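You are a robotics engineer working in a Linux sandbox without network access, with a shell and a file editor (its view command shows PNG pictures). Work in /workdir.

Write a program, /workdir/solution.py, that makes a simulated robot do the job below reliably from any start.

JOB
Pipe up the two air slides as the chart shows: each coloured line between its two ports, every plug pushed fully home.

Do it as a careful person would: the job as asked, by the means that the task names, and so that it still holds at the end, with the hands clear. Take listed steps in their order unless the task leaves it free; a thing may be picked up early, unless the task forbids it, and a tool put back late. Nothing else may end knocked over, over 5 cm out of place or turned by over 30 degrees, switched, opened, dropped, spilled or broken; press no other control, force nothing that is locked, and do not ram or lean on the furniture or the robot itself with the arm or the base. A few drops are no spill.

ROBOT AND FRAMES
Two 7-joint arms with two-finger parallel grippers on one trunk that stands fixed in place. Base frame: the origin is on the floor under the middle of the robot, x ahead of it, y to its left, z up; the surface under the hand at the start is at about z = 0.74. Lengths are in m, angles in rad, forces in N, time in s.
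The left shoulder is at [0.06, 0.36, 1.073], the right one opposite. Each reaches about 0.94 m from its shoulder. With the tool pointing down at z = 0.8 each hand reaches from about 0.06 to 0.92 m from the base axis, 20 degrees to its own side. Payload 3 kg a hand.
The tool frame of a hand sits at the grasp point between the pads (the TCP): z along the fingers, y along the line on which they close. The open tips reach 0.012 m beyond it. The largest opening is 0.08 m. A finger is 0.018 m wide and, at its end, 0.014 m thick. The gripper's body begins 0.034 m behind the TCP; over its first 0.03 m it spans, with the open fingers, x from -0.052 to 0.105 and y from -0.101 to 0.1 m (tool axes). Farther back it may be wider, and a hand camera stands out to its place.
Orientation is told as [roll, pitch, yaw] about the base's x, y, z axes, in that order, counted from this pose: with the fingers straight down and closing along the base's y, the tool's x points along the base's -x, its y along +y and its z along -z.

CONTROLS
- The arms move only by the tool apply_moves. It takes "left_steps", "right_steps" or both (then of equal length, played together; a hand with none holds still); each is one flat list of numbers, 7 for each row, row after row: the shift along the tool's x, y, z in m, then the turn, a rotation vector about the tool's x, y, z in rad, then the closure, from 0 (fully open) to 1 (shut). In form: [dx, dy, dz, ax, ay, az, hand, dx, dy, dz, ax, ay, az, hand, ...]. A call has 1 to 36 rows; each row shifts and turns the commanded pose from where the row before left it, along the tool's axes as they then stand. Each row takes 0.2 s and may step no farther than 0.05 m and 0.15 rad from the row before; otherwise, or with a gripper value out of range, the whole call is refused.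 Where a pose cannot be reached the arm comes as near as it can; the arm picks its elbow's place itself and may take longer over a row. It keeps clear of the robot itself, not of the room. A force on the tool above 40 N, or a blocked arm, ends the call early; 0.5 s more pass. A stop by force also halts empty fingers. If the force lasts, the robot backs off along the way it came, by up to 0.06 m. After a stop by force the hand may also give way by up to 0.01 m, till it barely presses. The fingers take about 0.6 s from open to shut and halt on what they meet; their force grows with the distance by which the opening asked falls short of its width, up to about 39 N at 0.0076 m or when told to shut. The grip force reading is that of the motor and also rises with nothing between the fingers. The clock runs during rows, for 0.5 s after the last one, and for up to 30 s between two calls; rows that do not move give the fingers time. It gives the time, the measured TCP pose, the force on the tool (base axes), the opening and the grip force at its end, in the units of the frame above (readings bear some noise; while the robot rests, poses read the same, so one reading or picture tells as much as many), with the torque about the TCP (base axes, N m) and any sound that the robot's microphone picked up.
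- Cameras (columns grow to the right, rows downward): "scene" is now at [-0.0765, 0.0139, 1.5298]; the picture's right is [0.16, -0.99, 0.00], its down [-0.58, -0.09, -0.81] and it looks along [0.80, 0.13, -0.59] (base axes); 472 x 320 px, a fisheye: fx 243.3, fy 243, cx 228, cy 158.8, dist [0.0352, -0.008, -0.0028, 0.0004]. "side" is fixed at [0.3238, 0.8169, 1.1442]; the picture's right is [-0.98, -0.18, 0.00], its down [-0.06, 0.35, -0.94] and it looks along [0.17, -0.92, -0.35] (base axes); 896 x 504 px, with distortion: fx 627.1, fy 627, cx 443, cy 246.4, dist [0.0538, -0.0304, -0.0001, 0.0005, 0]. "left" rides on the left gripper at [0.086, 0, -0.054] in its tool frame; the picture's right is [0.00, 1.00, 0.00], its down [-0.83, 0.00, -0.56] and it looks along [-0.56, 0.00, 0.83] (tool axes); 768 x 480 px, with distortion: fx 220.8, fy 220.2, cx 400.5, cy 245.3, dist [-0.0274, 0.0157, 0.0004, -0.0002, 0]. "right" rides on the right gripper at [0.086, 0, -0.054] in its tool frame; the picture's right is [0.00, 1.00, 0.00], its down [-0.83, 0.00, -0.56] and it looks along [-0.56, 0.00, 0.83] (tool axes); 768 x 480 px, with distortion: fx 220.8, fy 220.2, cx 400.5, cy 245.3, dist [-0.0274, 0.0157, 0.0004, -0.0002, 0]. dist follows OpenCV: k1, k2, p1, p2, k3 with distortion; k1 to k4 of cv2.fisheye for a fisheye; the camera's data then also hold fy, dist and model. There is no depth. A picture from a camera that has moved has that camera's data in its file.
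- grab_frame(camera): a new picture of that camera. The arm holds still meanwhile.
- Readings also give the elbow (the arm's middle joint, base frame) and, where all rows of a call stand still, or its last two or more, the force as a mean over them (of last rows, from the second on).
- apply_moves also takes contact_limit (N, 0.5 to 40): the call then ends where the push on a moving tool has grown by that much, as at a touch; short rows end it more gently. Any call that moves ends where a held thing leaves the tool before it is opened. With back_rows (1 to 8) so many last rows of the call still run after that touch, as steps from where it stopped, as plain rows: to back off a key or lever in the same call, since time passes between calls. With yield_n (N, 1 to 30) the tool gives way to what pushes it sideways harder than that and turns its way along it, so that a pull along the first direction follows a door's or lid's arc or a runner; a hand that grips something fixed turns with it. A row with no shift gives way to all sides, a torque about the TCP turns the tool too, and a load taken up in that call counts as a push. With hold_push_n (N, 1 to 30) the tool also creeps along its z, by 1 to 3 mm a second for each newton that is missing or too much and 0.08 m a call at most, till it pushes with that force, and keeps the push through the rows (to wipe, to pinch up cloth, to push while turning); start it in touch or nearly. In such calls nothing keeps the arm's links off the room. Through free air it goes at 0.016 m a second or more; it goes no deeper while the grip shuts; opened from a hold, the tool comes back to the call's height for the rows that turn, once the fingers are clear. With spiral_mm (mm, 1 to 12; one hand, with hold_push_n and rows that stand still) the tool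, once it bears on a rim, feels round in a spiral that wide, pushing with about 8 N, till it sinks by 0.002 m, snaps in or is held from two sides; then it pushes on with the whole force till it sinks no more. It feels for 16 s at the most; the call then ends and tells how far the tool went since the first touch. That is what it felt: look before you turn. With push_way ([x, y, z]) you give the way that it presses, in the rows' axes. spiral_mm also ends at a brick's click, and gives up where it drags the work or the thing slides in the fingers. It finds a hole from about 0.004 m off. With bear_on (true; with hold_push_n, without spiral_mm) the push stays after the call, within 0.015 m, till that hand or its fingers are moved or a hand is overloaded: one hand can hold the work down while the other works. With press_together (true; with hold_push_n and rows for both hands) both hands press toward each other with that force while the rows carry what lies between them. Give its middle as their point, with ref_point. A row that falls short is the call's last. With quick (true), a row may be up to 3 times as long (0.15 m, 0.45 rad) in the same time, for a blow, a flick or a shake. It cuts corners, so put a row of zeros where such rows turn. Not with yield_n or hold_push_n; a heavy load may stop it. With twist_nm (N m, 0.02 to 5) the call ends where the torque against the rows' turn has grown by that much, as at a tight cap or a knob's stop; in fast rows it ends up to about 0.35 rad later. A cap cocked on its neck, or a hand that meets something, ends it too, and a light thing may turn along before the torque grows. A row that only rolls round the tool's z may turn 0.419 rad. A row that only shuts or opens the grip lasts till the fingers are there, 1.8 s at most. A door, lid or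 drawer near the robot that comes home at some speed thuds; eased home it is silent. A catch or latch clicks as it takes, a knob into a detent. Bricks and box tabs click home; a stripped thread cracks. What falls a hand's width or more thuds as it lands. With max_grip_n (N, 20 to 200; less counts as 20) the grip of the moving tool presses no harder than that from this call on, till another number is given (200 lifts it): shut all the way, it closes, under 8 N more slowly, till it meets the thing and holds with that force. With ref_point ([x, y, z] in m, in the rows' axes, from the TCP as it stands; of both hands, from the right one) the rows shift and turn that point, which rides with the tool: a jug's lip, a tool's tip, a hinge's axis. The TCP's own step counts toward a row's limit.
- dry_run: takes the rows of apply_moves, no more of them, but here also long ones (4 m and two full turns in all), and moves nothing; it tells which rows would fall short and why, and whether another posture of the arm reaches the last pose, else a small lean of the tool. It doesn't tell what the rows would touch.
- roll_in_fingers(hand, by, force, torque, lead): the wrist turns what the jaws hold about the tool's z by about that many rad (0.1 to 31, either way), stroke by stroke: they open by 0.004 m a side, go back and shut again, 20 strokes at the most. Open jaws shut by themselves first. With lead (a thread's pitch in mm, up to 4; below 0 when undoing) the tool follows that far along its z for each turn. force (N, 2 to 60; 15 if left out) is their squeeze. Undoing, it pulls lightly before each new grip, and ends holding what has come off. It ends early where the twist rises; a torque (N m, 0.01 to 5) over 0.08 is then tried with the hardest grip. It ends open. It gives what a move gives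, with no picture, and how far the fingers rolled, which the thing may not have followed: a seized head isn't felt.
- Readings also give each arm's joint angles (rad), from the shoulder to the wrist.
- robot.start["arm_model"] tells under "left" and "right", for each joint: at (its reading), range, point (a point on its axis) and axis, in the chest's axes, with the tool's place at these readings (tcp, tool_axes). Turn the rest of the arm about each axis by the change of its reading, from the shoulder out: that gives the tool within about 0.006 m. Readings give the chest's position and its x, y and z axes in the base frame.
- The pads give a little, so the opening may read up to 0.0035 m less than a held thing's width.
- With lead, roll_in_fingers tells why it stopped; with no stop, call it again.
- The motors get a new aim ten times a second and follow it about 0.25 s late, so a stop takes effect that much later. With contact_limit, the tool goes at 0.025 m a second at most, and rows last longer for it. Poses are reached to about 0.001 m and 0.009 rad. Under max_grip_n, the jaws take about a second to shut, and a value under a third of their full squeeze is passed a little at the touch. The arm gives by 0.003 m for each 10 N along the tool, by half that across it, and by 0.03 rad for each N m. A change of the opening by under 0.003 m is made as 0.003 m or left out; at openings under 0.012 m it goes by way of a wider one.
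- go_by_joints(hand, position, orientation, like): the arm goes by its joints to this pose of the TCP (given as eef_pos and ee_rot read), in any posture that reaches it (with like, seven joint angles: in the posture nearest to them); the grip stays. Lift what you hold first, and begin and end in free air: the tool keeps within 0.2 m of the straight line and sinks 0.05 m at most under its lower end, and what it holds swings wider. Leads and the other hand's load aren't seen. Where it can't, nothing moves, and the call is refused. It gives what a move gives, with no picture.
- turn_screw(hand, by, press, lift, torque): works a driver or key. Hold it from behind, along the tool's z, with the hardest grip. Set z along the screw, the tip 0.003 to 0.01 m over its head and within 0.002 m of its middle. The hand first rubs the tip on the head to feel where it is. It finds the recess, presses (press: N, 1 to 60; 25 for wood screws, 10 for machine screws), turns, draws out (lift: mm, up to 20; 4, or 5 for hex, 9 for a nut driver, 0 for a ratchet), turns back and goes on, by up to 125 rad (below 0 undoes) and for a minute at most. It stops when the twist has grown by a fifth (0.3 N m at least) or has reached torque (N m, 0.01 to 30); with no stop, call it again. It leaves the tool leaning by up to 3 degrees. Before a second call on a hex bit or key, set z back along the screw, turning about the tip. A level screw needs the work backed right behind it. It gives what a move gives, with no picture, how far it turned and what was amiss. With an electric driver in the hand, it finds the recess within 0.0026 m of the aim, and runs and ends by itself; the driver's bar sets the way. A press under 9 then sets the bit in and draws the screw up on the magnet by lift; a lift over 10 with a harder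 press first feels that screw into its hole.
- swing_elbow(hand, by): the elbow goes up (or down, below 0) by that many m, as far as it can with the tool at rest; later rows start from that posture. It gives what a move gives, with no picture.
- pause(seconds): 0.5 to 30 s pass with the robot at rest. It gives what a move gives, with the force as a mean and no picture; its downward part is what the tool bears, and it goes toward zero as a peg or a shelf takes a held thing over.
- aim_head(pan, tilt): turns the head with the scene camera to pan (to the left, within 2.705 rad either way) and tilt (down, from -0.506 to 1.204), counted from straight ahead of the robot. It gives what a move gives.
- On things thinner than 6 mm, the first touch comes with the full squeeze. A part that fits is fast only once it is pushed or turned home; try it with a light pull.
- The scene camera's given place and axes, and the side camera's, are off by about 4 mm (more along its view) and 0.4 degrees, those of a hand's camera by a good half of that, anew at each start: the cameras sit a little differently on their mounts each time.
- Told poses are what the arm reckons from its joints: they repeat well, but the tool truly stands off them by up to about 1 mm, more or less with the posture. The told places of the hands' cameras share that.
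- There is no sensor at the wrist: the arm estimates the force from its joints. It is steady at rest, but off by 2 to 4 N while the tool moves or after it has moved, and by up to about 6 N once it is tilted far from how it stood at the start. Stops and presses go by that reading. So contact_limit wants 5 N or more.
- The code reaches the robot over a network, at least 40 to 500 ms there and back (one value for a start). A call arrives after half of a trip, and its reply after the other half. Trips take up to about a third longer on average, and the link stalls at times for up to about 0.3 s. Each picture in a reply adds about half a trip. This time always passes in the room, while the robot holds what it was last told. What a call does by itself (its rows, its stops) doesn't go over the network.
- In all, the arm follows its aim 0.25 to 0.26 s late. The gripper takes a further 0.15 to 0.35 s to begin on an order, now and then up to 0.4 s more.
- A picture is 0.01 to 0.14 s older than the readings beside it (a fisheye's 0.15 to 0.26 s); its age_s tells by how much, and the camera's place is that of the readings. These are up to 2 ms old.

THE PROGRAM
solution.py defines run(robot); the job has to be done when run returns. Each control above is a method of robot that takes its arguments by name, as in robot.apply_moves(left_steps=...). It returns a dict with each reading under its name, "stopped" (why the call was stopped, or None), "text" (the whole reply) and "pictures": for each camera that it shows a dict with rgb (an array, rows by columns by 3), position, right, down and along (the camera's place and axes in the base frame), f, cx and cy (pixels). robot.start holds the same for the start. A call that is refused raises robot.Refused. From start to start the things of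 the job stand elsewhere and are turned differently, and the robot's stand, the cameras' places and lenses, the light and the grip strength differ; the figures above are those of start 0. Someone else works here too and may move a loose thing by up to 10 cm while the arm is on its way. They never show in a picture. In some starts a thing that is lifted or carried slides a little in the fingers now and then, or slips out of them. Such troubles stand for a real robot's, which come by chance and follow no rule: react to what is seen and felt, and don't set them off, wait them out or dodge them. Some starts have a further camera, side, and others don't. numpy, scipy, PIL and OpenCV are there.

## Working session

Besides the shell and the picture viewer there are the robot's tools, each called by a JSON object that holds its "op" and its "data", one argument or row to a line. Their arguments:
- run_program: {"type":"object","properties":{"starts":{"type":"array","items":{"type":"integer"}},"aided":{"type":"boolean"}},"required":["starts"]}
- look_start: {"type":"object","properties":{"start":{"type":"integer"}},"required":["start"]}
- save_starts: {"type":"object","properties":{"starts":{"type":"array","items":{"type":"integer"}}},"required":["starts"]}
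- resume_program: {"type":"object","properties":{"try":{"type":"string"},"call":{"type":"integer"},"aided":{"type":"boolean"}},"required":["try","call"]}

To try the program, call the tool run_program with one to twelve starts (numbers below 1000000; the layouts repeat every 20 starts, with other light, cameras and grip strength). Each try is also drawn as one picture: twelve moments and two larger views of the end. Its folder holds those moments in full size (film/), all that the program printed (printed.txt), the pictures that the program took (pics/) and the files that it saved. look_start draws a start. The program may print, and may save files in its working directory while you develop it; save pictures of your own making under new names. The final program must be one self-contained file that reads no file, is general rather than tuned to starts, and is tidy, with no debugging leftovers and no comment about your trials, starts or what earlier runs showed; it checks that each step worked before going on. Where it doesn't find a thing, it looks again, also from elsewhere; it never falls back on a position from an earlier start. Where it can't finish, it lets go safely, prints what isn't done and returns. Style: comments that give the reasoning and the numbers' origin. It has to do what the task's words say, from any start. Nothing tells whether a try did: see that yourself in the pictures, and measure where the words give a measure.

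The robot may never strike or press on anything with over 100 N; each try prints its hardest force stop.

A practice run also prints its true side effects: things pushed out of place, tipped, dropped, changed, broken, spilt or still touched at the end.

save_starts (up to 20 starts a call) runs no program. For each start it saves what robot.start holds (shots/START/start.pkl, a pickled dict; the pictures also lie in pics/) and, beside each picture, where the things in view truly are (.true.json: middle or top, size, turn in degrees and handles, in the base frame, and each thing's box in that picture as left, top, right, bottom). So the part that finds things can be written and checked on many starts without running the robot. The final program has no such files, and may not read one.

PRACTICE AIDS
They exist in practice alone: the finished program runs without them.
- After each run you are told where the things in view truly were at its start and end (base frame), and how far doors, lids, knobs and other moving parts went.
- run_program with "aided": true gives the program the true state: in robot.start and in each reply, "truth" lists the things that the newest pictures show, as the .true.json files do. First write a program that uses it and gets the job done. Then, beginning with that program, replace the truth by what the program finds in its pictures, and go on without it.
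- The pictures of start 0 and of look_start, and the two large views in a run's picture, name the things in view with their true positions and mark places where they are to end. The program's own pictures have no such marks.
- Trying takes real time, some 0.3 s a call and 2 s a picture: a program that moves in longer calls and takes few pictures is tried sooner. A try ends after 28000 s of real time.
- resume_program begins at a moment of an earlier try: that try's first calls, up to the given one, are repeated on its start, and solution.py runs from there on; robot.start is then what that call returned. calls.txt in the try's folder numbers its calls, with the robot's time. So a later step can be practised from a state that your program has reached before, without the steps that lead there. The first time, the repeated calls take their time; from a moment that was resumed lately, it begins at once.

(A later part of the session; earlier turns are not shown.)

{"op": "run_program", "data": {
  "starts": [93,94,81,117,113,106,91,90,83,55,56,58],
  "aided": true
}}

```text
start 93: the program ran to its end; ended at 1713 s after 883 calls; force stops 0; side effects: none; picture: runs/013_start93/film.png
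truly, at the start (base frame, m): yellow air line middle [0.509, 0.318, 0.743]; yellow plug middle [0.636, 0.342, 0.748], turned -98.0 degrees; yellow plug middle [0.624, 0.259, 0.748], turned -98.0 degrees; red air line middle [0.496, 0.119, 0.743]; red plug middle [0.605, 0.188, 0.748], turned -77.0 degrees; red plug middle [0.624, 0.106, 0.748], turned -77.0 degrees; green air line middle [0.483, -0.017, 0.743]; green plug middle [0.597, 0.043, 0.748], turned -81.0 degrees; green plug middle [0.61, -0.04, 0.748], turned -81.0 degrees; blue air line middle [0.415, -0.068, 0.744]; blue plug middle [0.522, 0.002, 0.748], turned -76.0 degrees; blue plug middle [0.543, -0.079, 0.748], turned -76.0 degrees; black air line middle [0.406, -0.242, 0.743]; black plug middle [0.534, -0.232, 0.748], turned -104.0 degrees; black plug middle [0.514, -0.313, 0.748], turned -104.0 degrees
truly, at the end (base frame, m): yellow air line middle [0.548, 0.206, 0.765]; yellow plug middle [0.66, 0.303, 0.786], turned -90.0 degrees; yellow plug middle [0.66, 0.105, 0.786], turned -90.0 degrees; red air line middle [0.542, 0.202, 0.761]; red plug middle [0.66, 0.247, 0.786], turned -90.0 degrees; red plug middle [0.66, 0.155, 0.786], turned -90.0 degrees; green air line middle [0.592, -0.114, 0.765]; green plug middle [0.66, 0.055, 0.786], turned -90.0 degrees; green plug middle [0.661, -0.282, 0.786], turned -91.0 degrees; blue air line middle [0.604, -0.166, 0.781]; blue plug middle [0.66, -0.046, 0.786], turned -87.0 degrees; blue plug middle [0.661, -0.135, 0.786], turned -90.0 degrees; black air line middle [0.554, -0.119, 0.763]; black plug middle [0.66, 0.005, 0.786], turned -90.0 degrees; black plug middle [0.66, -0.227, 0.786], turned -90.0 degrees
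All ten plugs are home.
cpu 58 fails 0

start 94: the program ran to its end; ended at 2791 s after 1734 calls; force stops 0; side effects: none; picture: runs/013_start94/film.png
truly, at the start (base frame, m): yellow air line middle [0.423, 0.375, 0.743]; yellow plug middle [0.552, 0.38, 0.748], turned -107.0 degrees; yellow plug middle [0.527, 0.299, 0.748], turned -107.0 degrees; red air line middle [0.387, 0.089, 0.744]; red plug middle [0.516, 0.103, 0.748], turned -104.0 degrees; red plug middle [0.495, 0.019, 0.748], turned -100.0 degrees; green air line middle [0.459, 0.002, 0.743]; green plug middle [0.579, 0.045, 0.748], turned -96.0 degrees; green plug middle [0.582, -0.039, 0.748], turned -89.0 degrees; blue air line middle [0.461, -0.028, 0.744]; blue plug middle [0.588, 0.003, 0.748], turned -96.0 degrees; blue plug middle [0.577, -0.081, 0.748], turned -97.0 degrees; black air line middle [0.439, -0.304, 0.743]; black plug middle [0.524, -0.208, 0.748], turned -60.0 degrees; black plug middle [0.565, -0.281, 0.748], turned -60.0 degrees; piping chart middle [0.86, 0.096, 0.873], turned -100.0 degrees
truly, at the end (base frame, m): yellow air line middle [0.498, 0.204, 0.762]; yellow plug middle [0.61, 0.303, 0.786], turned -90.0 degrees; yellow plug middle [0.61, 0.105, 0.786], turned -90.0 degrees; red air line middle [0.491, 0.205, 0.763]; red plug middle [0.61, 0.247, 0.786], turned -90.0 degrees; red plug middle [0.61, 0.155, 0.786], turned -91.0 degrees; green air line middle [0.538, -0.104, 0.774]; green plug middle [0.61, 0.055, 0.786], turned -90.0 degrees; green plug middle [0.611, -0.283, 0.786], turned -90.0 degrees; blue air line middle [0.565, -0.034, 0.768]; blue plug middle [0.61, -0.045, 0.786], turned -89.0 degrees; blue plug middle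 [0.61, -0.135, 0.786], turned -90.0 degrees; black air line middle [0.519, -0.084, 0.759]; black plug middle [0.61, 0.005, 0.786], turned -90.0 degrees; black plug middle [0.61, -0.227, 0.786], turned -90.0 degrees
Trying again: the plug could not be brought home.
Trying again: the plug could not be brought home.
Trying again: the fingers shut on nothing.
Trying again: the plug could not be brought home.
Trying again: the plug could not be brought home.
Trying again: the plug could not be brought home.
Trying again: the fingers shut on nothing.
Trying again: the plug has been moved.
Trying again: the plug could not be brought home.
All ten plugs are home.
cpu 129 fails 20

start 81: the program ran to its end; ended at 751 s after 467 calls; force stops 0; side effects: none; picture: runs/013_start81/film.png
truly, at the start (base frame, m): yellow air line middle [0.425, 0.15, 0.743]; yellow plug middle [0.548, 0.19, 0.748], turned -92.0 degrees; yellow plug middle [0.545, 0.106, 0.748], turned -91.0 degrees; red air line middle [0.426, 0.097, 0.744]; red plug middle [0.543, 0.153, 0.748], turned -84.0 degrees; red plug middle [0.551, 0.069, 0.748], turned -84.0 degrees; green air line middle [0.418, -0.032, 0.743]; green plug middle [0.54, 0.01, 0.748], turned -90.0 degrees; green plug middle [0.54, -0.074, 0.748], turned -90.0 degrees; blue air line middle [0.381, -0.175, 0.743]; blue plug middle [0.502, -0.131, 0.748], turned -89.0 degrees; blue plug middle [0.503, -0.216, 0.748], turned -89.0 degrees; black air line middle [0.355, -0.295, 0.743]; black plug middle [0.479, -0.261, 0.748], turned -94.0 degrees; black plug middle [0.474, -0.345, 0.748], turned -94.0 degrees; piping chart middle [0.85, 0.09, 0.873], turned -96.0 degrees
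truly, at the end (base frame, m): yellow air line middle [0.5, 0.148, 0.764]; yellow plug middle [0.61, 0.253, 0.786], turned -90.0 degrees; yellow plug middle [0.61, 0.055, 0.786], turned -89.0 degrees; red air line middle [0.492, 0.159, 0.763]; red plug middle [0.61, 0.197, 0.786], turned -90.0 degrees; red plug middle [0.61, 0.105, 0.786], turned -90.0 degrees; green air line middle [0.53, -0.164, 0.774]; green plug middle [0.61, 0.005, 0.786], turned -90.0 degrees; green plug middle [0.61, -0.333, 0.786], turned -90.0 degrees; blue air line middle [0.492, -0.142, 0.761]; blue plug middle [0.61, -0.095, 0.786], turned -90.0 degrees; blue plug middle [0.61, -0.185, 0.786], turned -90.0 degrees; black air line middle [0.503, -0.162, 0.765]; black plug middle [0.61, -0.045, 0.786], turned -90.0 degrees; black plug middle [0.61, -0.277, 0.786], turned -90.0 degrees
All ten plugs are home.
cpu 32 fails 0

start 117: the program ran to its end; ended at 764 s after 460 calls; force stops 0; side effects: none; picture: runs/013_start117/film.png
truly, at the start (base frame, m): yellow air line middle [0.395, 0.423, 0.743]; yellow plug middle [0.521, 0.4, 0.748], turned -119.0 degrees; yellow plug middle [0.484, 0.333, 0.748], turned -116.0 degrees; red air line middle [0.446, 0.287, 0.743]; red plug middle [0.575, 0.273, 0.748], turned -115.0 degrees; red plug middle [0.539, 0.197, 0.748], turned -115.0 degrees; green air line middle [0.409, -0.011, 0.743]; green plug middle [0.488, 0.086, 0.748], turned -64.0 degrees; green plug middle [0.538, 0.016, 0.748], turned -61.0 degrees; blue air line middle [0.346, -0.04, 0.743]; blue plug middle [0.468, 0.005, 0.748], turned -89.0 degrees; blue plug middle [0.469, -0.079, 0.748], turned -88.0 degrees; black air line middle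 [0.442, -0.13, 0.743]; black plug middle [0.563, -0.08, 0.748], turned -90.0 degrees; black plug middle [0.564, -0.164, 0.748], turned -90.0 degrees
truly, at the end (base frame, m): yellow air line middle [0.498, 0.254, 0.766]; yellow plug middle [0.61, 0.353, 0.786], turned -90.0 degrees; yellow plug middle [0.61, 0.155, 0.786], turned -90.0 degrees; red air line middle [0.492, 0.252, 0.762]; red plug middle [0.61, 0.297, 0.786], turned -90.0 degrees; red plug middle [0.61, 0.205, 0.786], turned -90.0 degrees; green air line middle [0.531, -0.067, 0.771]; green plug middle [0.61, 0.105, 0.786], turned -89.0 degrees; green plug middle [0.611, -0.233, 0.786], turned -90.0 degrees; blue air line middle [0.492, -0.044, 0.761]; blue plug middle [0.61, 0.005, 0.786], turned -90.0 degrees; blue plug middle [0.61, -0.085, 0.786], turned -90.0 degrees; black air line middle [0.52, -0.087, 0.768]; black plug middle [0.61, 0.055, 0.786], turned -90.0 degrees; black plug middle [0.611, -0.177, 0.786], turned -90.0 degrees
All ten plugs are home.
cpu 32 fails 0

start 113: the program ran to its end; ended at 1230 s after 703 calls; force stops 1, the hardest at 40 N; side effects: none; picture: runs/013_start113/film.png
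truly, at the start (base frame, m): yellow air line middle [0.509, 0.318, 0.743]; yellow plug middle [0.636, 0.342, 0.748], turned -98.0 degrees; yellow plug middle [0.624, 0.259, 0.748], turned -98.0 degrees; red air line middle [0.496, 0.119, 0.743]; red plug middle [0.605, 0.187, 0.748], turned -77.0 degrees; red plug middle [0.624, 0.106, 0.748], turned -77.0 degrees; green air line middle [0.483, -0.018, 0.743]; green plug middle [0.597, 0.043, 0.748], turned -81.0 degrees; green plug middle [0.61, -0.04, 0.748], turned -81.0 degrees; blue air line middle [0.415, -0.068, 0.744]; blue plug middle [0.522, 0.002, 0.748], turned -76.0 degrees; blue plug middle [0.543, -0.079, 0.748], turned -76.0 degrees; black air line middle [0.406, -0.243, 0.743]; black plug middle [0.534, -0.232, 0.748], turned -104.0 degrees; black plug middle [0.514, -0.313, 0.748], turned -104.0 degrees
truly, at the end (base frame, m): yellow air line middle [0.548, 0.206, 0.764]; yellow plug middle [0.66, 0.303, 0.786], turned -90.0 degrees; yellow plug middle [0.66, 0.105, 0.786], turned -90.0 degrees; red air line middle [0.542, 0.192, 0.763]; red plug middle [0.66, 0.247, 0.786], turned -90.0 degrees; red plug middle [0.66, 0.155, 0.786], turned -90.0 degrees; green air line middle [0.613, -0.129, 0.782]; green plug middle [0.66, 0.055, 0.786], turned -89.0 degrees; green plug middle [0.66, -0.283, 0.786], turned -90.0 degrees; blue air line middle [0.544, -0.109, 0.765]; blue plug middle [0.66, -0.045, 0.786], turned -90.0 degrees; blue plug middle [0.66, -0.135, 0.786], turned -90.0 degrees; black air line middle [0.555, -0.102, 0.764]; black plug middle [0.66, 0.005, 0.786], turned -90.0 degrees; black plug middle [0.66, -0.227, 0.786], turned -90.0 degrees
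Trying again: the plug could not be brought home.
Trying again: the plug could not be brought home.
All ten plugs are home.
cpu 51 fails 4

start 106: the program ran to its end; ended at 1152 s after 714 calls; force stops 0; side effects: none; picture: runs/013_start106/film.png
truly, at the start (base frame, m): yellow air line middle [0.53, 0.244, 0.743]; yellow plug middle [0.656, 0.271, 0.748], turned -97.0 degrees; yellow plug middle [0.646, 0.187, 0.748], turned -97.0 degrees; red air line middle [0.483, -0.015, 0.744]; red plug middle [0.605, -0.002, 0.748], turned -96.0 degrees; red plug middle [0.596, -0.085, 0.748], turned -96.0 degrees; green air line middle [0.564, -0.063, 0.743]; green plug middle [0.678, 0.003, 0.748], turned -83.0 degrees; green plug middle [0.689, -0.08, 0.748], turned -83.0 degrees; blue air line middle [0.422, -0.16, 0.742]; blue plug middle [0.526, -0.084, 0.748], turned -73.0 degrees; blue plug middle [0.551, -0.164, 0.748], turned -73.0 degrees; black air line middle [0.511, -0.341, 0.743]; black plug middle [0.64, -0.333, 0.748], turned -106.0 degrees; black plug middle [0.617, -0.414, 0.748], turned -106.0 degrees; piping chart middle [0.949, 0.003, 0.873], turned -84.0 degrees
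truly, at the end (base frame, m): yellow air line middle [0.598, 0.105, 0.764]; yellow plug middle [0.71, 0.203, 0.786], turned -90.0 degrees; yellow plug middle [0.71, 0.005, 0.786], turned -90.0 degrees; red air line middle [0.592, 0.111, 0.763]; red plug middle [0.71, 0.147, 0.786], turned -90.0 degrees; red plug middle [0.71, 0.055, 0.786], turned -90.0 degrees; green air line middle [0.641, -0.208, 0.771]; green plug middle [0.71, -0.045, 0.786], turned -152.0 degrees; green plug middle [0.711, -0.382, 0.786], turned -91.0 degrees; blue air line middle [0.592, -0.188, 0.76]; blue plug middle [0.71, -0.145, 0.786], turned -90.0 degrees; blue plug middle [0.711, -0.235, 0.786], turned -90.0 degrees; black air line middle [0.604, -0.216, 0.764]; black plug middle [0.71, -0.095, 0.786], turned -90.0 degrees; black plug middle [0.711, -0.327, 0.786], turned -90.0 degrees
All ten plugs are home.
cpu 64 fails 1

start 91: the program ran to its end; ended at 827 s after 498 calls; force stops 0; side effects: none; picture: runs/013_start91/film.png
truly, at the start (base frame, m): yellow air line middle [0.452, 0.214, 0.743]; yellow plug middle [0.58, 0.202, 0.748], turned -115.0 degrees; yellow plug middle [0.545, 0.125, 0.748], turned -115.0 degrees; red air line middle [0.518, 0.127, 0.743]; red plug middle [0.65, 0.167, 0.748], turned -111.0 degrees; red plug middle [0.62, 0.089, 0.748], turned -111.0 degrees; green air line middle [0.499, -0.04, 0.744]; green plug middle [0.609, 0.028, 0.748], turned -78.0 degrees; green plug middle [0.625, -0.054, 0.748], turned -78.0 degrees; blue air line middle [0.547, -0.109, 0.743]; blue plug middle [0.676, -0.103, 0.748], turned -106.0 degrees; blue plug middle [0.652, -0.183, 0.748], turned -106.0 degrees; black air line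 middle [0.546, -0.275, 0.743]; black plug middle [0.671, -0.305, 0.748], turned -122.0 degrees; black plug middle [0.626, -0.376, 0.748], turned -122.0 degrees
truly, at the end (base frame, m): yellow air line middle [0.599, 0.156, 0.763]; yellow plug middle [0.71, 0.253, 0.786], turned -90.0 degrees; yellow plug middle [0.71, 0.055, 0.786], turned -90.0 degrees; red air line middle [0.605, 0.109, 0.763]; red plug middle [0.71, 0.197, 0.786], turned -90.0 degrees; red plug middle [0.71, 0.105, 0.786], turned -90.0 degrees; green air line middle [0.631, -0.163, 0.77]; green plug middle [0.71, 0.005, 0.786], turned -90.0 degrees; green plug middle [0.71, -0.333, 0.786], turned -90.0 degrees; blue air line middle [0.595, -0.128, 0.76]; blue plug middle [0.71, -0.095, 0.786], turned -90.0 degrees; blue plug middle [0.71, -0.185, 0.786], turned -90.0 degrees; black air line middle [0.603, -0.161, 0.764]; black plug middle [0.71, -0.045, 0.786], turned -90.0 degrees; black plug middle [0.71, -0.277, 0.786], turned -90.0 degrees
Trying again: the plug slipped out of the fingers.
Trying again: the plug could not be brought home.
All ten plugs are home.
cpu 41 fails 3

start 90: the program ran to its end; ended at 967 s after 529 calls; force stops 0; side effects: none; picture: runs/013_start90/film.png
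truly, at the start (base frame, m): yellow air line middle [0.441, 0.255, 0.743]; yellow plug middle [0.57, 0.253, 0.748], turned -110.0 degrees; yellow plug middle [0.542, 0.174, 0.748], turned -110.0 degrees; red air line middle [0.553, 0.173, 0.743]; red plug middle [0.683, 0.217, 0.748], turned -105.0 degrees; red plug middle [0.662, 0.136, 0.748], turned -105.0 degrees; green air line middle [0.509, 0.053, 0.744]; green plug middle [0.636, 0.055, 0.748], turned -106.0 degrees; green plug middle [0.613, -0.026, 0.748], turned -106.0 degrees; blue air line middle [0.547, -0.036, 0.743]; blue plug middle [0.668, -0.014, 0.748], turned -104.0 degrees; blue plug middle [0.665, -0.1, 0.748], turned -100.0 degrees; black air line middle [0.412, -0.253, 0.741]; black plug middle [0.527, -0.194, 0.748], turned -82.0 degrees; black plug middle [0.539, -0.277, 0.748], turned -82.0 degrees
truly, at the end (base frame, m): yellow air line middle [0.599, 0.207, 0.763]; yellow plug middle [0.71, 0.303, 0.786], turned -90.0 degrees; yellow plug middle [0.71, 0.105, 0.786], turned -90.0 degrees; red air line middle [0.598, 0.17, 0.762]; red plug middle [0.71, 0.247, 0.786], turned -90.0 degrees; red plug middle [0.71, 0.155, 0.786], turned -90.0 degrees; green air line middle [0.63, -0.114, 0.774]; green plug middle [0.71, 0.055, 0.786], turned -90.0 degrees; green plug middle [0.71, -0.283, 0.786], turned -90.0 degrees; blue air line middle [0.592, -0.086, 0.761]; blue plug middle [0.71, -0.045, 0.786], turned -90.0 degrees; blue plug middle [0.71, -0.135, 0.786], turned -90.0 degrees; black air line middle [0.603, -0.112, 0.765]; black plug middle [0.71, 0.005, 0.786], turned -90.0 degrees; black plug middle [0.71, -0.227, 0.786], turned -90.0 degrees
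All ten plugs are home.
cpu 50 fails 0

start 83: the program ran to its end; ended at 730 s after 500 calls; force stops 0; side effects: none; picture: runs/013_start83/film.png
truly, at the start (base frame, m): yellow air line middle [0.391, 0.235, 0.744]; yellow plug middle [0.5, 0.298, 0.748], turned -81.0 degrees; yellow plug middle [0.521, 0.216, 0.748], turned -81.0 degrees; red air line middle [0.402, 0.222, 0.743]; red plug middle [0.535, 0.256, 0.748], turned -95.0 degrees; red plug middle [0.511, 0.17, 0.748], turned -87.0 degrees; green air line middle [0.457, 0.037, 0.744]; green plug middle [0.57, 0.094, 0.748], turned -79.0 degrees; green plug middle [0.585, 0.012, 0.748], turned -79.0 degrees; blue air line middle [0.334, 0.026, 0.742]; blue plug middle [0.456, 0.068, 0.748], turned -90.0 degrees; blue plug middle [0.457, -0.016, 0.748], turned -90.0 degrees; black air line middle [0.386, -0.164, 0.743]; black plug middle [0.513, -0.143, 0.748], turned -100.0 degrees; black plug middle [0.499, -0.225, 0.748], turned -100.0 degrees; piping chart middle [0.875, 0.031, 0.873], turned -98.0 degrees
truly, at the end (base frame, m): yellow air line middle [0.5, 0.258, 0.759]; yellow plug middle [0.61, 0.353, 0.786], turned -90.0 degrees; yellow plug middle [0.61, 0.156, 0.786], turned -91.0 degrees; red air line middle [0.501, 0.249, 0.762]; red plug middle [0.61, 0.297, 0.786], turned -90.0 degrees; red plug middle [0.61, 0.205, 0.786], turned -90.0 degrees; green air line middle [0.531, -0.063, 0.771]; green plug middle [0.61, 0.105, 0.786], turned -90.0 degrees; green plug middle [0.611, -0.233, 0.786], turned -90.0 degrees; blue air line middle [0.493, -0.053, 0.762]; blue plug middle [0.61, 0.005, 0.786], turned -90.0 degrees; blue plug middle [0.611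, -0.085, 0.786], turned -90.0 degrees; black air line middle [0.503, -0.06, 0.763]; black plug middle [0.61, 0.055, 0.786], turned -90.0 degrees; black plug middle [0.61, -0.177, 0.786], turned -90.0 degrees
All ten plugs are home.
cpu 32 fails 0

start 55: the program ran to its end; ended at 729 s after 438 calls; force stops 0; side effects: none; picture: runs/013_start55/film.png
truly, at the start (base frame, m): yellow air line middle [0.488, 0.303, 0.743]; yellow plug middle [0.607, 0.352, 0.748], turned -86.0 degrees; yellow plug middle [0.613, 0.269, 0.748], turned -86.0 degrees; red air line middle [0.496, 0.145, 0.743]; red plug middle [0.605, 0.213, 0.748], turned -78.0 degrees; red plug middle [0.623, 0.131, 0.748], turned -78.0 degrees; green air line middle [0.525, 0.008, 0.743]; green plug middle [0.632, 0.08, 0.748], turned -75.0 degrees; green plug middle [0.653, -0.002, 0.748], turned -75.0 degrees; blue air line middle [0.559, -0.126, 0.743]; blue plug middle [0.68, -0.081, 0.748], turned -89.0 degrees; blue plug middle [0.681, -0.165, 0.748], turned -89.0 degrees; black air line middle [0.533, -0.259, 0.743]; black plug middle [0.656, -0.222, 0.748], turned -92.0 degrees; black plug middle [0.653, -0.306, 0.748], turned -92.0 degrees
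truly, at the end (base frame, m): yellow air line middle [0.598, 0.203, 0.765]; yellow plug middle [0.71, 0.303, 0.786], turned -90.0 degrees; yellow plug middle [0.71, 0.105, 0.786], turned -90.0 degrees; red air line middle [0.592, 0.201, 0.761]; red plug middle [0.71, 0.247, 0.786], turned -90.0 degrees; red plug middle [0.71, 0.155, 0.786], turned -90.0 degrees; green air line middle [0.63, -0.113, 0.774]; green plug middle [0.71, 0.055, 0.786], turned -90.0 degrees; green plug middle [0.711, -0.283, 0.786], turned -90.0 degrees; blue air line middle [0.592, -0.093, 0.76]; blue plug middle [0.71, -0.045, 0.786], turned -90.0 degrees; blue plug middle [0.71, -0.135, 0.786], turned -90.0 degrees; black air line middle [0.603, -0.111, 0.765]; black plug middle [0.71, 0.005, 0.786], turned -90.0 degrees; black plug middle [0.711, -0.227, 0.786], turned -90.0 degrees
All ten plugs are home.
cpu 33 fails 0

start 56: the program ran to its end; ended at 673 s after 441 calls; force stops 0; side effects: none; picture: runs/013_start56/film.png
truly, at the start (base frame, m): yellow air line middle [0.462, 0.285, 0.743]; yellow plug middle [0.564, 0.364, 0.748], turned -71.0 degrees; yellow plug middle [0.591, 0.284, 0.748], turned -71.0 degrees; red air line middle [0.446, 0.158, 0.743]; red plug middle [0.563, 0.211, 0.748], turned -85.0 degrees; red plug middle [0.571, 0.127, 0.748], turned -85.0 degrees; green air line middle [0.45, -0.011, 0.743]; green plug middle [0.562, 0.054, 0.748], turned -79.0 degrees; green plug middle [0.578, -0.029, 0.748], turned -79.0 degrees; blue air line middle [0.434, -0.168, 0.743]; blue plug middle [0.534, -0.087, 0.748], turned -70.0 degrees; blue plug middle [0.563, -0.166, 0.748], turned -70.0 degrees; black air line middle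 [0.512, -0.296, 0.743]; black plug middle [0.619, -0.225, 0.748], turned -75.0 degrees; black plug middle [0.641, -0.306, 0.748], turned -75.0 degrees
truly, at the end (base frame, m): yellow air line middle [0.548, 0.203, 0.765]; yellow plug middle [0.66, 0.303, 0.786], turned -90.0 degrees; yellow plug middle [0.66, 0.105, 0.786], turned -90.0 degrees; red air line middle [0.542, 0.2, 0.761]; red plug middle [0.66, 0.247, 0.786], turned -90.0 degrees; red plug middle [0.66, 0.155, 0.786], turned -90.0 degrees; green air line middle [0.58, -0.113, 0.774]; green plug middle [0.66, 0.055, 0.786], turned -90.0 degrees; green plug middle [0.66, -0.283, 0.786], turned -90.0 degrees; blue air line middle [0.542, -0.09, 0.761]; blue plug middle [0.66, -0.045, 0.786], turned -90.0 degrees; blue plug middle [0.66, -0.135, 0.786], turned -90.0 degrees; black air line middle [0.552, -0.112, 0.765]; black plug middle [0.66, 0.005, 0.786], turned -90.0 degrees; black plug middle [0.66, -0.227, 0.786], turned -90.0 degrees
All ten plugs are home.
cpu 31 fails 0

start 58: the program ran to its end; ended at 863 s after 536 calls; force stops 0; side effects: none; picture: runs/013_start58/film.png
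truly, at the start (base frame, m): yellow air line middle [0.429, 0.327, 0.743]; yellow plug middle [0.55, 0.371, 0.748], turned -89.0 degrees; yellow plug middle [0.551, 0.287, 0.748], turned -89.0 degrees; red air line middle [0.497, 0.196, 0.743]; red plug middle [0.614, 0.25, 0.748], turned -85.0 degrees; red plug middle [0.622, 0.166, 0.748], turned -85.0 degrees; green air line middle [0.483, 0.05, 0.743]; green plug middle [0.604, 0.096, 0.748], turned -88.0 degrees; green plug middle [0.605, 0.013, 0.748], turned -87.0 degrees; blue air line middle [0.438, -0.012, 0.745]; blue plug middle [0.562, -0.037, 0.748], turned -117.0 degrees; blue plug middle [0.527, -0.105, 0.748], turned -121.0 degrees; black air line middle [0.465, -0.213, 0.743]; black plug middle [0.592, -0.195, 0.748], turned -101.0 degrees; black plug middle [0.576, -0.278, 0.748], turned -101.0 degrees; piping chart middle [0.897, 0.004, 0.873], turned -84.0 degrees
truly, at the end (base frame, m): yellow air line middle [0.548, 0.256, 0.766]; yellow plug middle [0.66, 0.353, 0.786], turned -90.0 degrees; yellow plug middle [0.66, 0.155, 0.786], turned -90.0 degrees; red air line middle [0.542, 0.253, 0.762]; red plug middle [0.66, 0.297, 0.786], turned -90.0 degrees; red plug middle [0.66, 0.205, 0.786], turned -90.0 degrees; green air line middle [0.58, -0.063, 0.775]; green plug middle [0.66, 0.105, 0.786], turned -90.0 degrees; green plug middle [0.66, -0.233, 0.786], turned -90.0 degrees; blue air line middle [0.542, -0.039, 0.761]; blue plug middle [0.66, 0.005, 0.786], turned -90.0 degrees; blue plug middle [0.66, -0.085, 0.786], turned -90.0 degrees; black air line middle [0.552, -0.062, 0.766]; black plug middle [0.66, 0.055, 0.786], turned -90.0 degrees; black plug middle [0.66, -0.177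, 0.786], turned -90.0 degrees
All ten plugs are home.
cpu 52 fails 0
```

```bash
cd /workdir/dev; python3 brief.py 013
```

```text
013_start106 1151s  5> 8+ replan@111 5> 7+ 9 slid@195+ 3> replan@237 2:0.7@246 2:0.7@255> 1+ 2+ 0+ 6+ replan@408 4t:1.7@417 3:1.0@428 5t:1.1@439 5t:1.1@448> 3:0.9@473 5+ 4t:1.8@515 3:0.9@528 3:0.8@537+ 4t:1.8@575> 4(dip0.33)- slid@631 level@633-+ FAIL@672(check 4)(dip-0.05)-
013_start113 1229s  5> 7+ 8+ 9> 3> 1+ 2+ 4+ 0+ 3+ 6:0.5@368(dip-0.08) slid@385- slid@396 level@398-- FAIL@415(] None)> FAIL@418(brought home) 6:0.3@432(dip0.08)+ 9t:2.7@465 5:1.0@474 9t:3.5@483> 5:0.8@506 9:1.3@515 5:0.7@524(dip0.15)- slid@552 level@554-- FAIL@571(0.0543] None)> FAIL@574(brought home) 5:0.3@594+ 9t:3.3@627> 9(dip0.11)+
013_start117 764s  8+ 5> 9> 7+ 2+ 6+ 4+ 3:0.3@268+ 1+ 0+ 5+ moved@400 9:0.3@409(dip0.08)+
013_start55 729s  9> 6+ 7+ 5> 8+ 5+ 4+ 2+ 3+ 1+ 0+ 9:0.8@388+
013_start56 673s  9> 6+ 7+ 5> 8+ 5+ 2+ 4+ 3+ 1+ 0+ 9+
013_start58 862s  5>! give@62 replan@81 3> 1+ 2+ 9> 6+ 4+ 0+ replan@308 9> 7+ 8+ 5+ 9:0.7@441 9:0.6@450+ 3+
013_start81 751s  7+ 9:0.5@89> 6+ 5> 8+ 5:0.4@214+ 4+ 3+ 0+ 1+ 9:0.5@382+ 2:0.5@419+
013_start83 729s  8+ 4+ 3+ moved@149 2t:1.4@158 7+ 5+ 9+ 2t:1.4@268 6+ 2t:1.4@308 0- slid@343+ 2t:1.5@362 2t:1.5@371> 2(dip0.45)+ 1t:1.4@430> 1+
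013_start90 966s  9:0.8@52 9:0.9@61> 5> 8+ replan@141 6+ 0+ replan@213 3> 2+ 1+ 4+ 5+ 7+ 9t:1.2@409 9t:1.2@418> 9+ 3:0.3@480+
013_start91 826s  7+ replan@82 6+ 5> 8+ 9 FAIL@187(the fingers) 9:0.7@201 5+ 4+ replan@278 2+ 0+ 3 FAIL@358(0.0756] None)> FAIL@361(brought home) 3:0.4@379+ 1+ 9:1.0@449+
013_start93 1713s  5> 7+ 9> 8+ 3> 1+ 2+ 4+ 0+ 3:0.6@331 6:0.7@342 3:0.6@353(dip-0.05)+ 6:0.7@391 6:0.7@400+ 5+ moved@471 9t:1.5@480> moved@502 9t:1.9@511> moved@538 9t:2.2@547> moved@570 9t:2.5@579> moved@603 9t:2.9@612> moved@635 9t:3.3@644> moved@674 9t:3.5@683> moved@710 9t:4.0@719> moved@742 search@742 9t:5.8@761> moved@785 search@785 9t:4.8@804> give@819 9:1.5@833+
013_start94 2790s  7> 9> 5> 8+ 3> 0 slid@216+ 1+ replan@266 5> 9> 4+ 3+ replan@393 7+ 6t:1.6@436 2:0.4@447(dip0.07)+ 5 slid@508-- FAIL@524(] None)> FAIL@527(brought home) moved@543 search@543 search@553 search@565 search@575 6t:2.5@596 6t:2.4@607>! give@617 6t:2.1@637 5:0.4@648+ 6t:2.1@682 6t:2.1@691> 9t:1.4@721 9t:1.4@730> 9+ moved@786 6:1.3@795 slid@813- slid@824 level@826-- FAIL@843(0.0585] None)> FAIL@846(brought home) 6:0.9@860 FAIL@868(on nothing) 6D:6.7@882(dip-0.17)>! give@892 6:3.3@908 FAIL@920(0.0775] None)> FAIL@923(brought home) 6t:2.1@937>! give@946 moved@961 6:0.8@970 FAIL@980(0.0747] None)>! give@982 FAIL@984(brought home) moved@1003 search@1003 search@1013 search@1025 search@1035 6:1.0@1056(dip-0.13) POP@1069 slid@1075 level@1077- slid@1089-- FAIL@1105(] None)> FAIL@1108(brought home) FAIL@1127(check 7) FAIL@1127(check 5) FAIL@1127(check 9) FAIL@1137(check 4) FAIL@1145(on nothing) search@1150--(dip-0.06)- 4:0.6@1226 FAIL@1231(been moved) 4:0.8@1245 6:1.6@1256 6:1.5@1265(dip-0.25) level@1283- slid@1295 level@1297- level@1311- FAIL@1317(0.0516] None)> FAIL@1320(brought home) 6t:2.5@1334 6t:2.4@1343>!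 give@1352 moved@1367 moved@1375 search@1375 4t:1.6@1394 4t:1.6@1403> moved@1428 4t:1.8@1437 6:3.3@1446 6:3.4@1455- slid@1482+ 4t:1.8@1500> moved@1524 search@1524 search@1534 4t:2.5@1555> moved@1582 search@1582 search@1592 search@1604 4t:2.9@1623> 4(dip0.47)+ FAIL@1682(check 7)(dip-0.06)-
```

View /workdir/runs/013_start94/film.png

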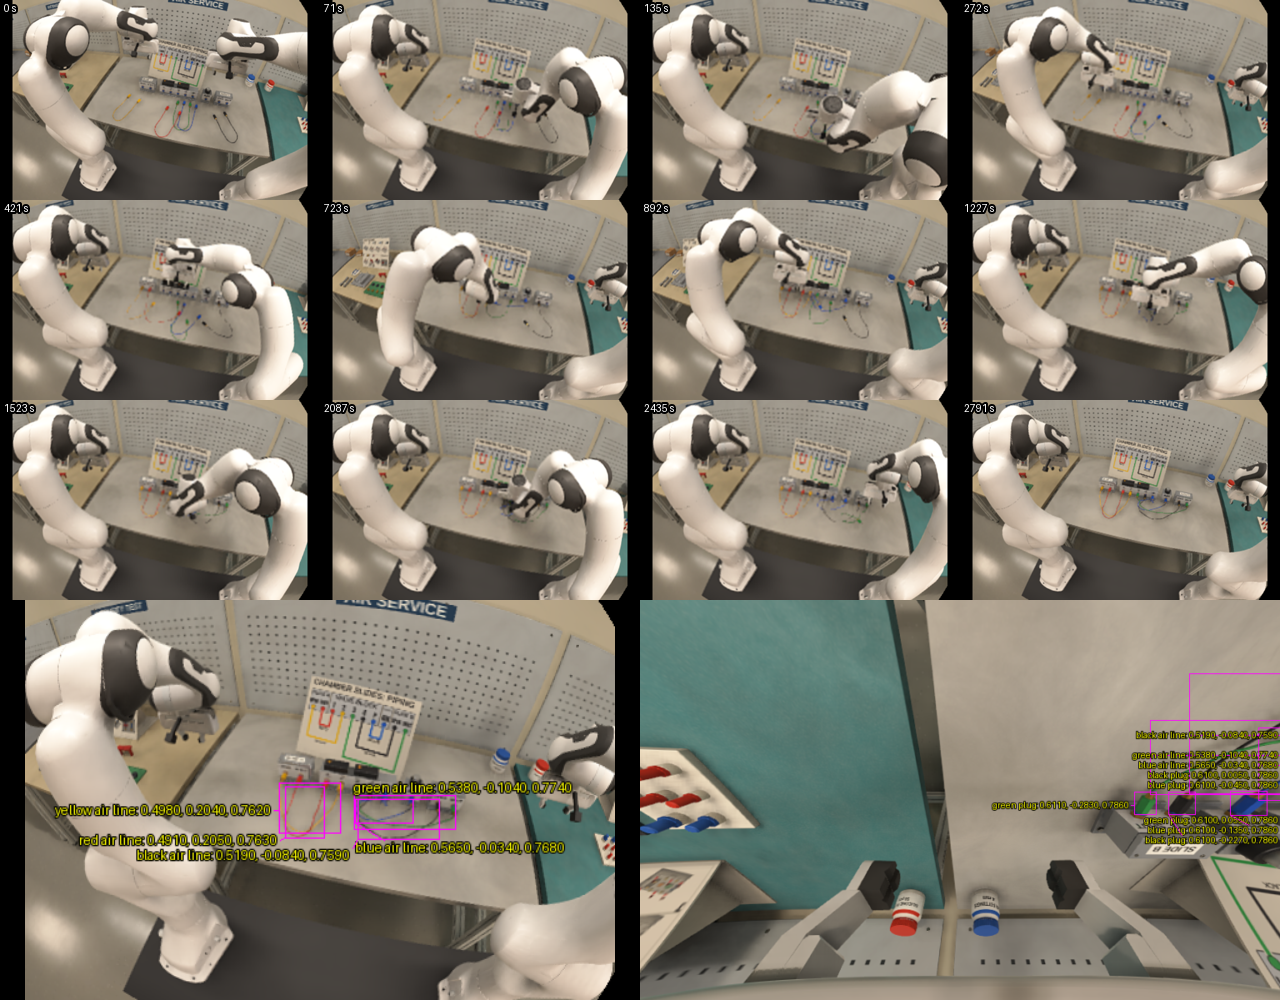

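```bash
cd /workdir/runs; awk -F'[][]' '$2>=600 && $2<=720' 013_start106/notes.txt | cut -c1-230; echo; awk -F'[][]' '($2>=366 && $2<=450)||($2>=524 && $2<=610)' 013_start113/notes.txt | cut -c1-230
```

```text
[602] plan 4:1.3
[603] PORT 4 right green [-0.0917 -0.1231  0.008 ] -0.7 q 1.17 body 0.2 [0.0171 0.0171]  0.0 ahead -0.02 clean yaw -0.7 0
[607]   hover q 1.15 d [-0.2  0.1  3.4] [ 0.01  0.05 -0.08] tip [-1.7 -2.   1.3] true_err [-0.2 -1.5 -1. ]
[607] dip 0.33 0.3
[611] grip 0.0151 26.7 [0.0004 0.0007 0.0052] [0.5021 1.7994 0.7   ]
[620]   held q 0.45 d [ 0.9  0.3 -0.6] [ 0.49 -0.11  0.01] tip [0.7 0.4 2.1] true_err [0.6 0.5 0.1]
[620] kept [0.0003 0.0004 0.0021]
[622] push False [-0.0231  0.0454  0.052 ] [-4.9015 -1.2944 -1.1   ] 0.0151 992.7
[623] tug True -0.00010011504185740774 [-0.0997  0.3001 -2.3   ]
[631]   held q 0.48 d [ 2.2  0.3 -0.1] [ 0.53 -0.14  0.01] tip [2.  0.7 3.5] true_err [ 1.6  0.5 -0.2]
[631] slid [0.0008 0.0007 0.0035]
[633] level [-0.0242  0.0439  0.0564] -0.0015276954213156654
[634] levelled [-0.0243  0.044   0.0559] [0.0003 0.3    4.7   ]
[636] push False [-0.0195  0.0452  0.0551] [-7.5969  2.7087 -1.6   ] 0.0151 1030.8
[637] tug True -0.00010011504185729672 [-0.6953  4.1008 -3.6   ]
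[645]   held q 0.40 d [ 0.2  0.5 -0.3] [-0.44 -0.1   0.01] tip [0.2 0.9 2.1] true_err [0.9 0.7 0.5]
[645] kept [0.0001 0.0009 0.0021]
[647] push True [-0.0146  0.0452  0.0546] [-2.8003 -0.2968 -0.9   ] 0.0151 1044.9
[648] tug True -9.999993375058719e-05 [ 0.3997 -0.3005  1.1   ]
[662]   check8 q 1.02 d [ 1.5 -0.1 -0. ] [-0.01 -0.06 -0.01] tip [ 1.4 -0.4  1.5] true_err [0.8 0.2 0.6]
[662]   check7 q 1.35 d [ 1.8 -0.1 -0.5] [ 0.01 -0.06  0.  ] tip [ 1.8 -0.   0.9] true_err [1.1 0.3 0.1]
[662]   check9 q 1.14 d [ 1.2  0.3 -0.4] [ 0.52 -0.05  0.  ] tip [1.2 0.3 0.8] true_err [ 0.6 -0.4  0.2]
[662]   check6 q 1.33 d [ 1.7 -0.  -0.5] [-0.02 -0.08  0.01] tip [1.6 0.3 1.5] true_err [1.8 0.4 0.2]
[662]   check5 q 0.93 d [ 0.6 -0.2 -1.2] [-0.1   0.01 -0.  ] tip [ 0.6 -0.3 -1.5] true_err [ 0.7  0.2 -0.7]
[672]   check1 q 1.32 d [ 0.3  0.1 -1.2] [-0.   -0.02  0.01] tip [ 0.3  0.3 -0.6] true_err [ 0.7  0.4 -0.8]
[672]   check2 q 1.28 d [ 0.5  0.1 -2.1] [ 0.01 -0.02 -0.  ] tip [ 0.5 -0.  -1.7] true_err [ 1.   0.4 -1.7]
[672]   check0 q 1.15 d [ 0.   0.  -0.6] [ 0.03  0.   -0.01] tip [ 0.  -0.2 -0.8] true_err [ 0.4  0.4 -0.3]
[672]   check3 q 1.10 d [ 0.5 -1.1 -2. ] [-0.11 -0.03 -0.01] tip [ 0.4 -1.4 -1.3] true_err [ 0.9 -0.8 -1.7]
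[672]   check4 q 1.11 d [-0.5 -0.4 -0.7] [ 0.45  0.01 -0.01] tip [-0.5 -0.6 -1.1] true_err [-0.1 -0.1 -0.5]
[672] FAIL check 4
[680]   hover q 0.77 d [1.3 0.3 0.4] [ 0.05 -0.07  0.01] tip [ 1.3 -0.5  2.2] true_err [ 0.9 -0.   0.3]
[680] dip -0.05 -0.0
[683] grip 0.0154 26.5 [-0.0006  0.0001  0.0002] [-0.6977  2.0008  2.1   ]
[684] push False [-0.0151  0.0449  0.052 ] [-1.6016 -1.3982  0.    ] 0.0154 1107.9
[685] tug True 0.0 [ 2.7002  0.1969 -0.3   ]
[699]   check8 q 1.04 d [ 1.3 -0.1 -0.4] [-0.02 -0.06 -0.01] tip [ 1.3 -0.3  1. ] true_err [0.7 0.2 0.2]
[699]   check7 q 1.35 d [ 1.6 -0.3  0. ] [-0.01 -0.06 -0.  ] tip [ 1.6 -0.4  1.5] true_err [0.9 0.  0.6]
[699]   check9 q 1.13 d [1.2 0.3 0.1] [-0.54 -0.06 -0.01] tip [1.1 0.  1.5] true_err [ 0.6 -0.4  0.7]
[699]   check6 q 1.31 d [ 1.9 -0.2 -0.8] [-0.01 -0.08  0.01] tip [1.8 0.1 1.2] true_err [ 2.   0.2 -0.1]
[699]   check5 q 0.96 d [ 0.5 -0.2 -0.7] [-0.01  0.   -0.  ] tip [ 0.5 -0.3 -0.8] true_err [ 0.6  0.2 -0.2]
[709]   check1 q 1.33 d [ 0.7 -0.2 -1.4] [-0.01 -0.02  0.01] tip [ 0.7  0.1 -1. ] true_err [ 1.1  0.2 -1.1]
[709]   check2 q 1.28 d [ 0.4 -0.2 -1.9] [ 0.   -0.01 -0.  ] tip [ 0.4 -0.2 -1.6] true_err [ 0.9  0.1 -1.5]
[709]   check0 q 1.14 d [ 0.5 -0.  -0.8] [ 0.01  0.   -0.01] tip [ 0.5 -0.2 -0.9] true_err [ 0.9  0.3 -0.5]
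[709]   check3 q 1.11 d [ 0.5 -0.9 -1.2] [-0.09 -0.04 -0.  ] tip [ 0.5 -1.  -0.2] true_err [ 1.  -0.6 -0.8]
[709]   check4 q 1.06 d [ 0.2 -0.6  0.1] [-0.57  0.01 -0.02] tip [ 0.2 -1.1 -0.1] true_err [ 0.7 -0.3  0.4]

[367] plan 6:2.0 5:0.2 9:1.2
[368] PORT 6 right blue [-0.1207  0.0247  0.008 ] 1.04 q 1.0 body 0.51 [0.0171 0.0171] shut 0.01 ahead 0.04 clean yaw 1.04 0
[373]   hover q 0.53 d [ 0.8 -1.2 -1.2] [-0.02 -0.01  0.07] tip [-0.2  1.  -1. ] true_err [ 0.7  0.5 -1. ]
[373] dip -0.08 -0.08
[377] grip 0.018 31.2 [0.0008 0.0001 0.0014] [-1.0979  3.2007  1.    ]
[385]   held q 0.46 d [  6.5  -0.9 -11.5] [0.64 0.23 0.02] tip [  5.8  -0.4 -17.2] true_err [ 19.   0. -12.]
[385] slid [ 0.0023 -0.0004 -0.0172]
[387] push False [-0.0045 -0.0538  0.0641] [-1.4994  1.001  -0.6   ] 0.0172 643.1
[388] tug True -0.0014998058071548108 [-0.8987  2.0006 -0.7   ]
[396]   held q 0.60 d [-0.5 -0.2 -4.5] [ 0.02 -0.36  0.03] tip [-2.9  0.5  3.8] true_err [12.2  0.2 -0.4]
[396] slid [-0.0012  0.0005  0.0038]
[398] level [-0.0091 -0.055   0.0512] 0.008390776078645912
[399] levelled [-0.0095 -0.0549  0.0566] [-6.9986  2.1045 -8.5   ]
[401] push False [-0.0024 -0.0549  0.0638] [-3.7995  0.7025  0.7   ] 0.0153 679.2
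[402] tug True -0.0008000644594699864 [-1.199   1.6008 -0.8   ]
[410]   held q 0.20 d [-17.1   0.1   7. ] [-0.34  0.48 -0.02] tip [-20.1  -0.2  -4.4] true_err [-2.3  0.4  1.4]
[410] kept [-0.008  -0.0002 -0.0044]
[412] push False [-0.003  -0.0554  0.0623] [-3.9992  1.2026  0.4   ] 0.0153 696.0
[413] tug False -0.0015997411597383185 [-0.8984  2.4006 -1.    ]
[415] FAIL relay True 0.0153 [-0.7989  1.7005 -0.2   ] [-0.0225 -0.0553  0.062 ] None
[415] spot 6 [-0.1217  0.023 ] 0.002 [-0.1467  0.073 ] -1.04 1.89 was 3.52
[417] laid [-0.1464  0.0733  0.0796] False [-0.5985  2.3004 -0.8   ]
[418] FAIL the plug could not be brought home
[423] plan 6:0.3 5:0.2 9:1.2
[431] plan 6:1.3 5:0.2 9:1.4
[432] PORT 6 right blue [-0.1352  0.0974  0.008 ] 0.53 q 1.18 body 0.31 [0.0171 0.0171]  0.0 ahead 0.0 clean yaw 0.53 0
[436]   hover q 0.98 d [0.8 1.  0.1] [0.08 0.05 0.02] tip [-0.2  1.7 -1.2] true_err [ 0.6  1.4 -1.1]
[436] dip 0.08 0.08
[439] grip 0.0172 31.1 [-0.     -0.0008  0.0009] [-1.599  1.501  0.1  ]
[447]   held q 0.47 d [-0.1  0.4  0. ] [ 0.02 -0.    0.01] tip [-0.1  0.7  0.2] true_err [ 0.4  0.6 -0.4]
[447] kept [-0.      0.0007  0.0002]
[449] push True [-0.0139 -0.0548  0.0546] [-3.0988  1.802   0.8   ] 0.0172 768.8
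[450] tug True 0.0 [ 1.8019  2.8988 -0.7   ]
[524] PORT 5 right black [-0.1726 -0.157   0.008 ] 1.17 q 0.67 body 0.73 [0.0171 0.0131]  0.0 ahead 0.02 clean yaw 1.17 0
[528]   hover q 0.51 d [ 1.4  0.9 -2. ] [0.08 0.03 0.03] tip [-1.2  1.6 -3. ] true_err [-0.2 -0.  -2.5]
[528] dip 0.15 0.15
[533] grip 0.0172 31.1 [0.     0.0002 0.0024] [-1.3986  2.1009 -1.    ]
[541]   held q 0.69 d [ 3.  -0.1 -3. ] [ 0.52 -0.19 -0.  ] tip [ 2.5 -0.1  1.9] true_err [-0.3 -0.2 -0.5]
[541] kept [ 0.001  -0.0001  0.0019]
[543] push False [-0.026  -0.0046  0.0521] [-0.2985  2.3002 -1.1   ] 0.015 921.8
[544] tug True -0.0007999352064028062 [0.6014 2.1996 0.3   ]
[552]   held q 0.72 d [ 5.  -0.2 -3.6] [ 0.53 -0.21 -0.  ] tip [ 4.5 -0.3  1.6] true_err [ 1.9 -0.6 -1.3]
[552] slid [ 0.0018 -0.0003  0.0016]
[554] level [-0.0263 -0.005   0.0541] 0.004430939696389705
[555] levelled [-0.0268 -0.0052  0.0551] [ -4.0981   2.9026 -10.4   ]
[557] push False [-0.0228 -0.0048  0.0559] [-3.1986  2.2021 -2.4   ] 0.015 949.5
[558] tug True 0.0 [ 1.8022  3.3988 -1.9   ]
[566]   held q 0.65 d [ 3.6 -0.1 -3.6] [ 0.51 -0.15  0.  ] tip [ 3.3 -0.1  0.2] true_err [ 0.7 -0.2 -0.6]
[566] kept [ 0.0013 -0.0001  0.0002]
[568] push False [-0.0244 -0.0042  0.0544] [-1.3989  1.7009  1.    ] 0.015 968.7
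[569] tug True 0.0 [ 7.403   4.5952 -1.8   ]
[571] FAIL relay True 0.015 [ 0.4017  2.5997 -0.3   ] [-0.0439 -0.0039  0.0543] None
[571] spot 5 [-0.1734 -0.1588] 0.002 [-0.1234 -0.1963] -1.17 4.05 was 4.91
[573] laid [-0.1231 -0.1959  0.0796] False [-0.6986  2.2005 -0.6   ]
[574] FAIL the plug could not be brought home
[579] plan 5:0.4 9:3.1
[579] spot 9 [-0.1079 -0.0324] 0.0 [-0.1879 -0.0124] -1.48 0.71 was 3.56
[581] untwist right [ 0.5306 -0.5481  0.9706] [1.752, -0.026, -2.131, 2.334, -0.031, 0.796, -0.361]
[582] untwisted [1.229, -0.002, -1.604, 2.349, -0.005, 0.78, -0.375]
[583] untwist right [ 0.4878 -0.5508  0.9714] [1.264, -0.049, -1.649, 2.347, -0.072, 0.778, -0.339]
[584] untwisted [0.321, -0.126, -0.744, 2.459, -0.117, 0.778, -0.339]
[593] plan 5:0.6 9:3.2
[593] spot 9 [-0.1079 -0.0324] 0.0 [-0.1879 -0.0124] -1.48 0.91 was 3.83
[594] PORT 5 right black [-0.1077 -0.1973  0.008 ] -0.31 q 1.06 body 0.3 [0.0171 0.0171]  0.0 ahead 0.0 clean yaw -0.31 0
[598]   hover q 0.86 d [-0.3 -0.3  0.1] [-0.02  0.06 -0.03] tip [-0.7 -1.  -1.3] true_err [-0.1 -0.4  0. ]
[598] dip 0.0 0.0
[601] grip 0.0173 30.9 [0.0007 0.0004 0.0003] [0.6012 1.7996 0.7   ]
[609]   held q 0.47 d [ 0.7 -0.  -0. ] [-0.08 -0.   -0.01] tip [ 0.7 -0.4 -0. ] true_err [ 0.2 -0.5  0.3]
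[609] kept [ 0.0003 -0.0004 -0.    ]
```

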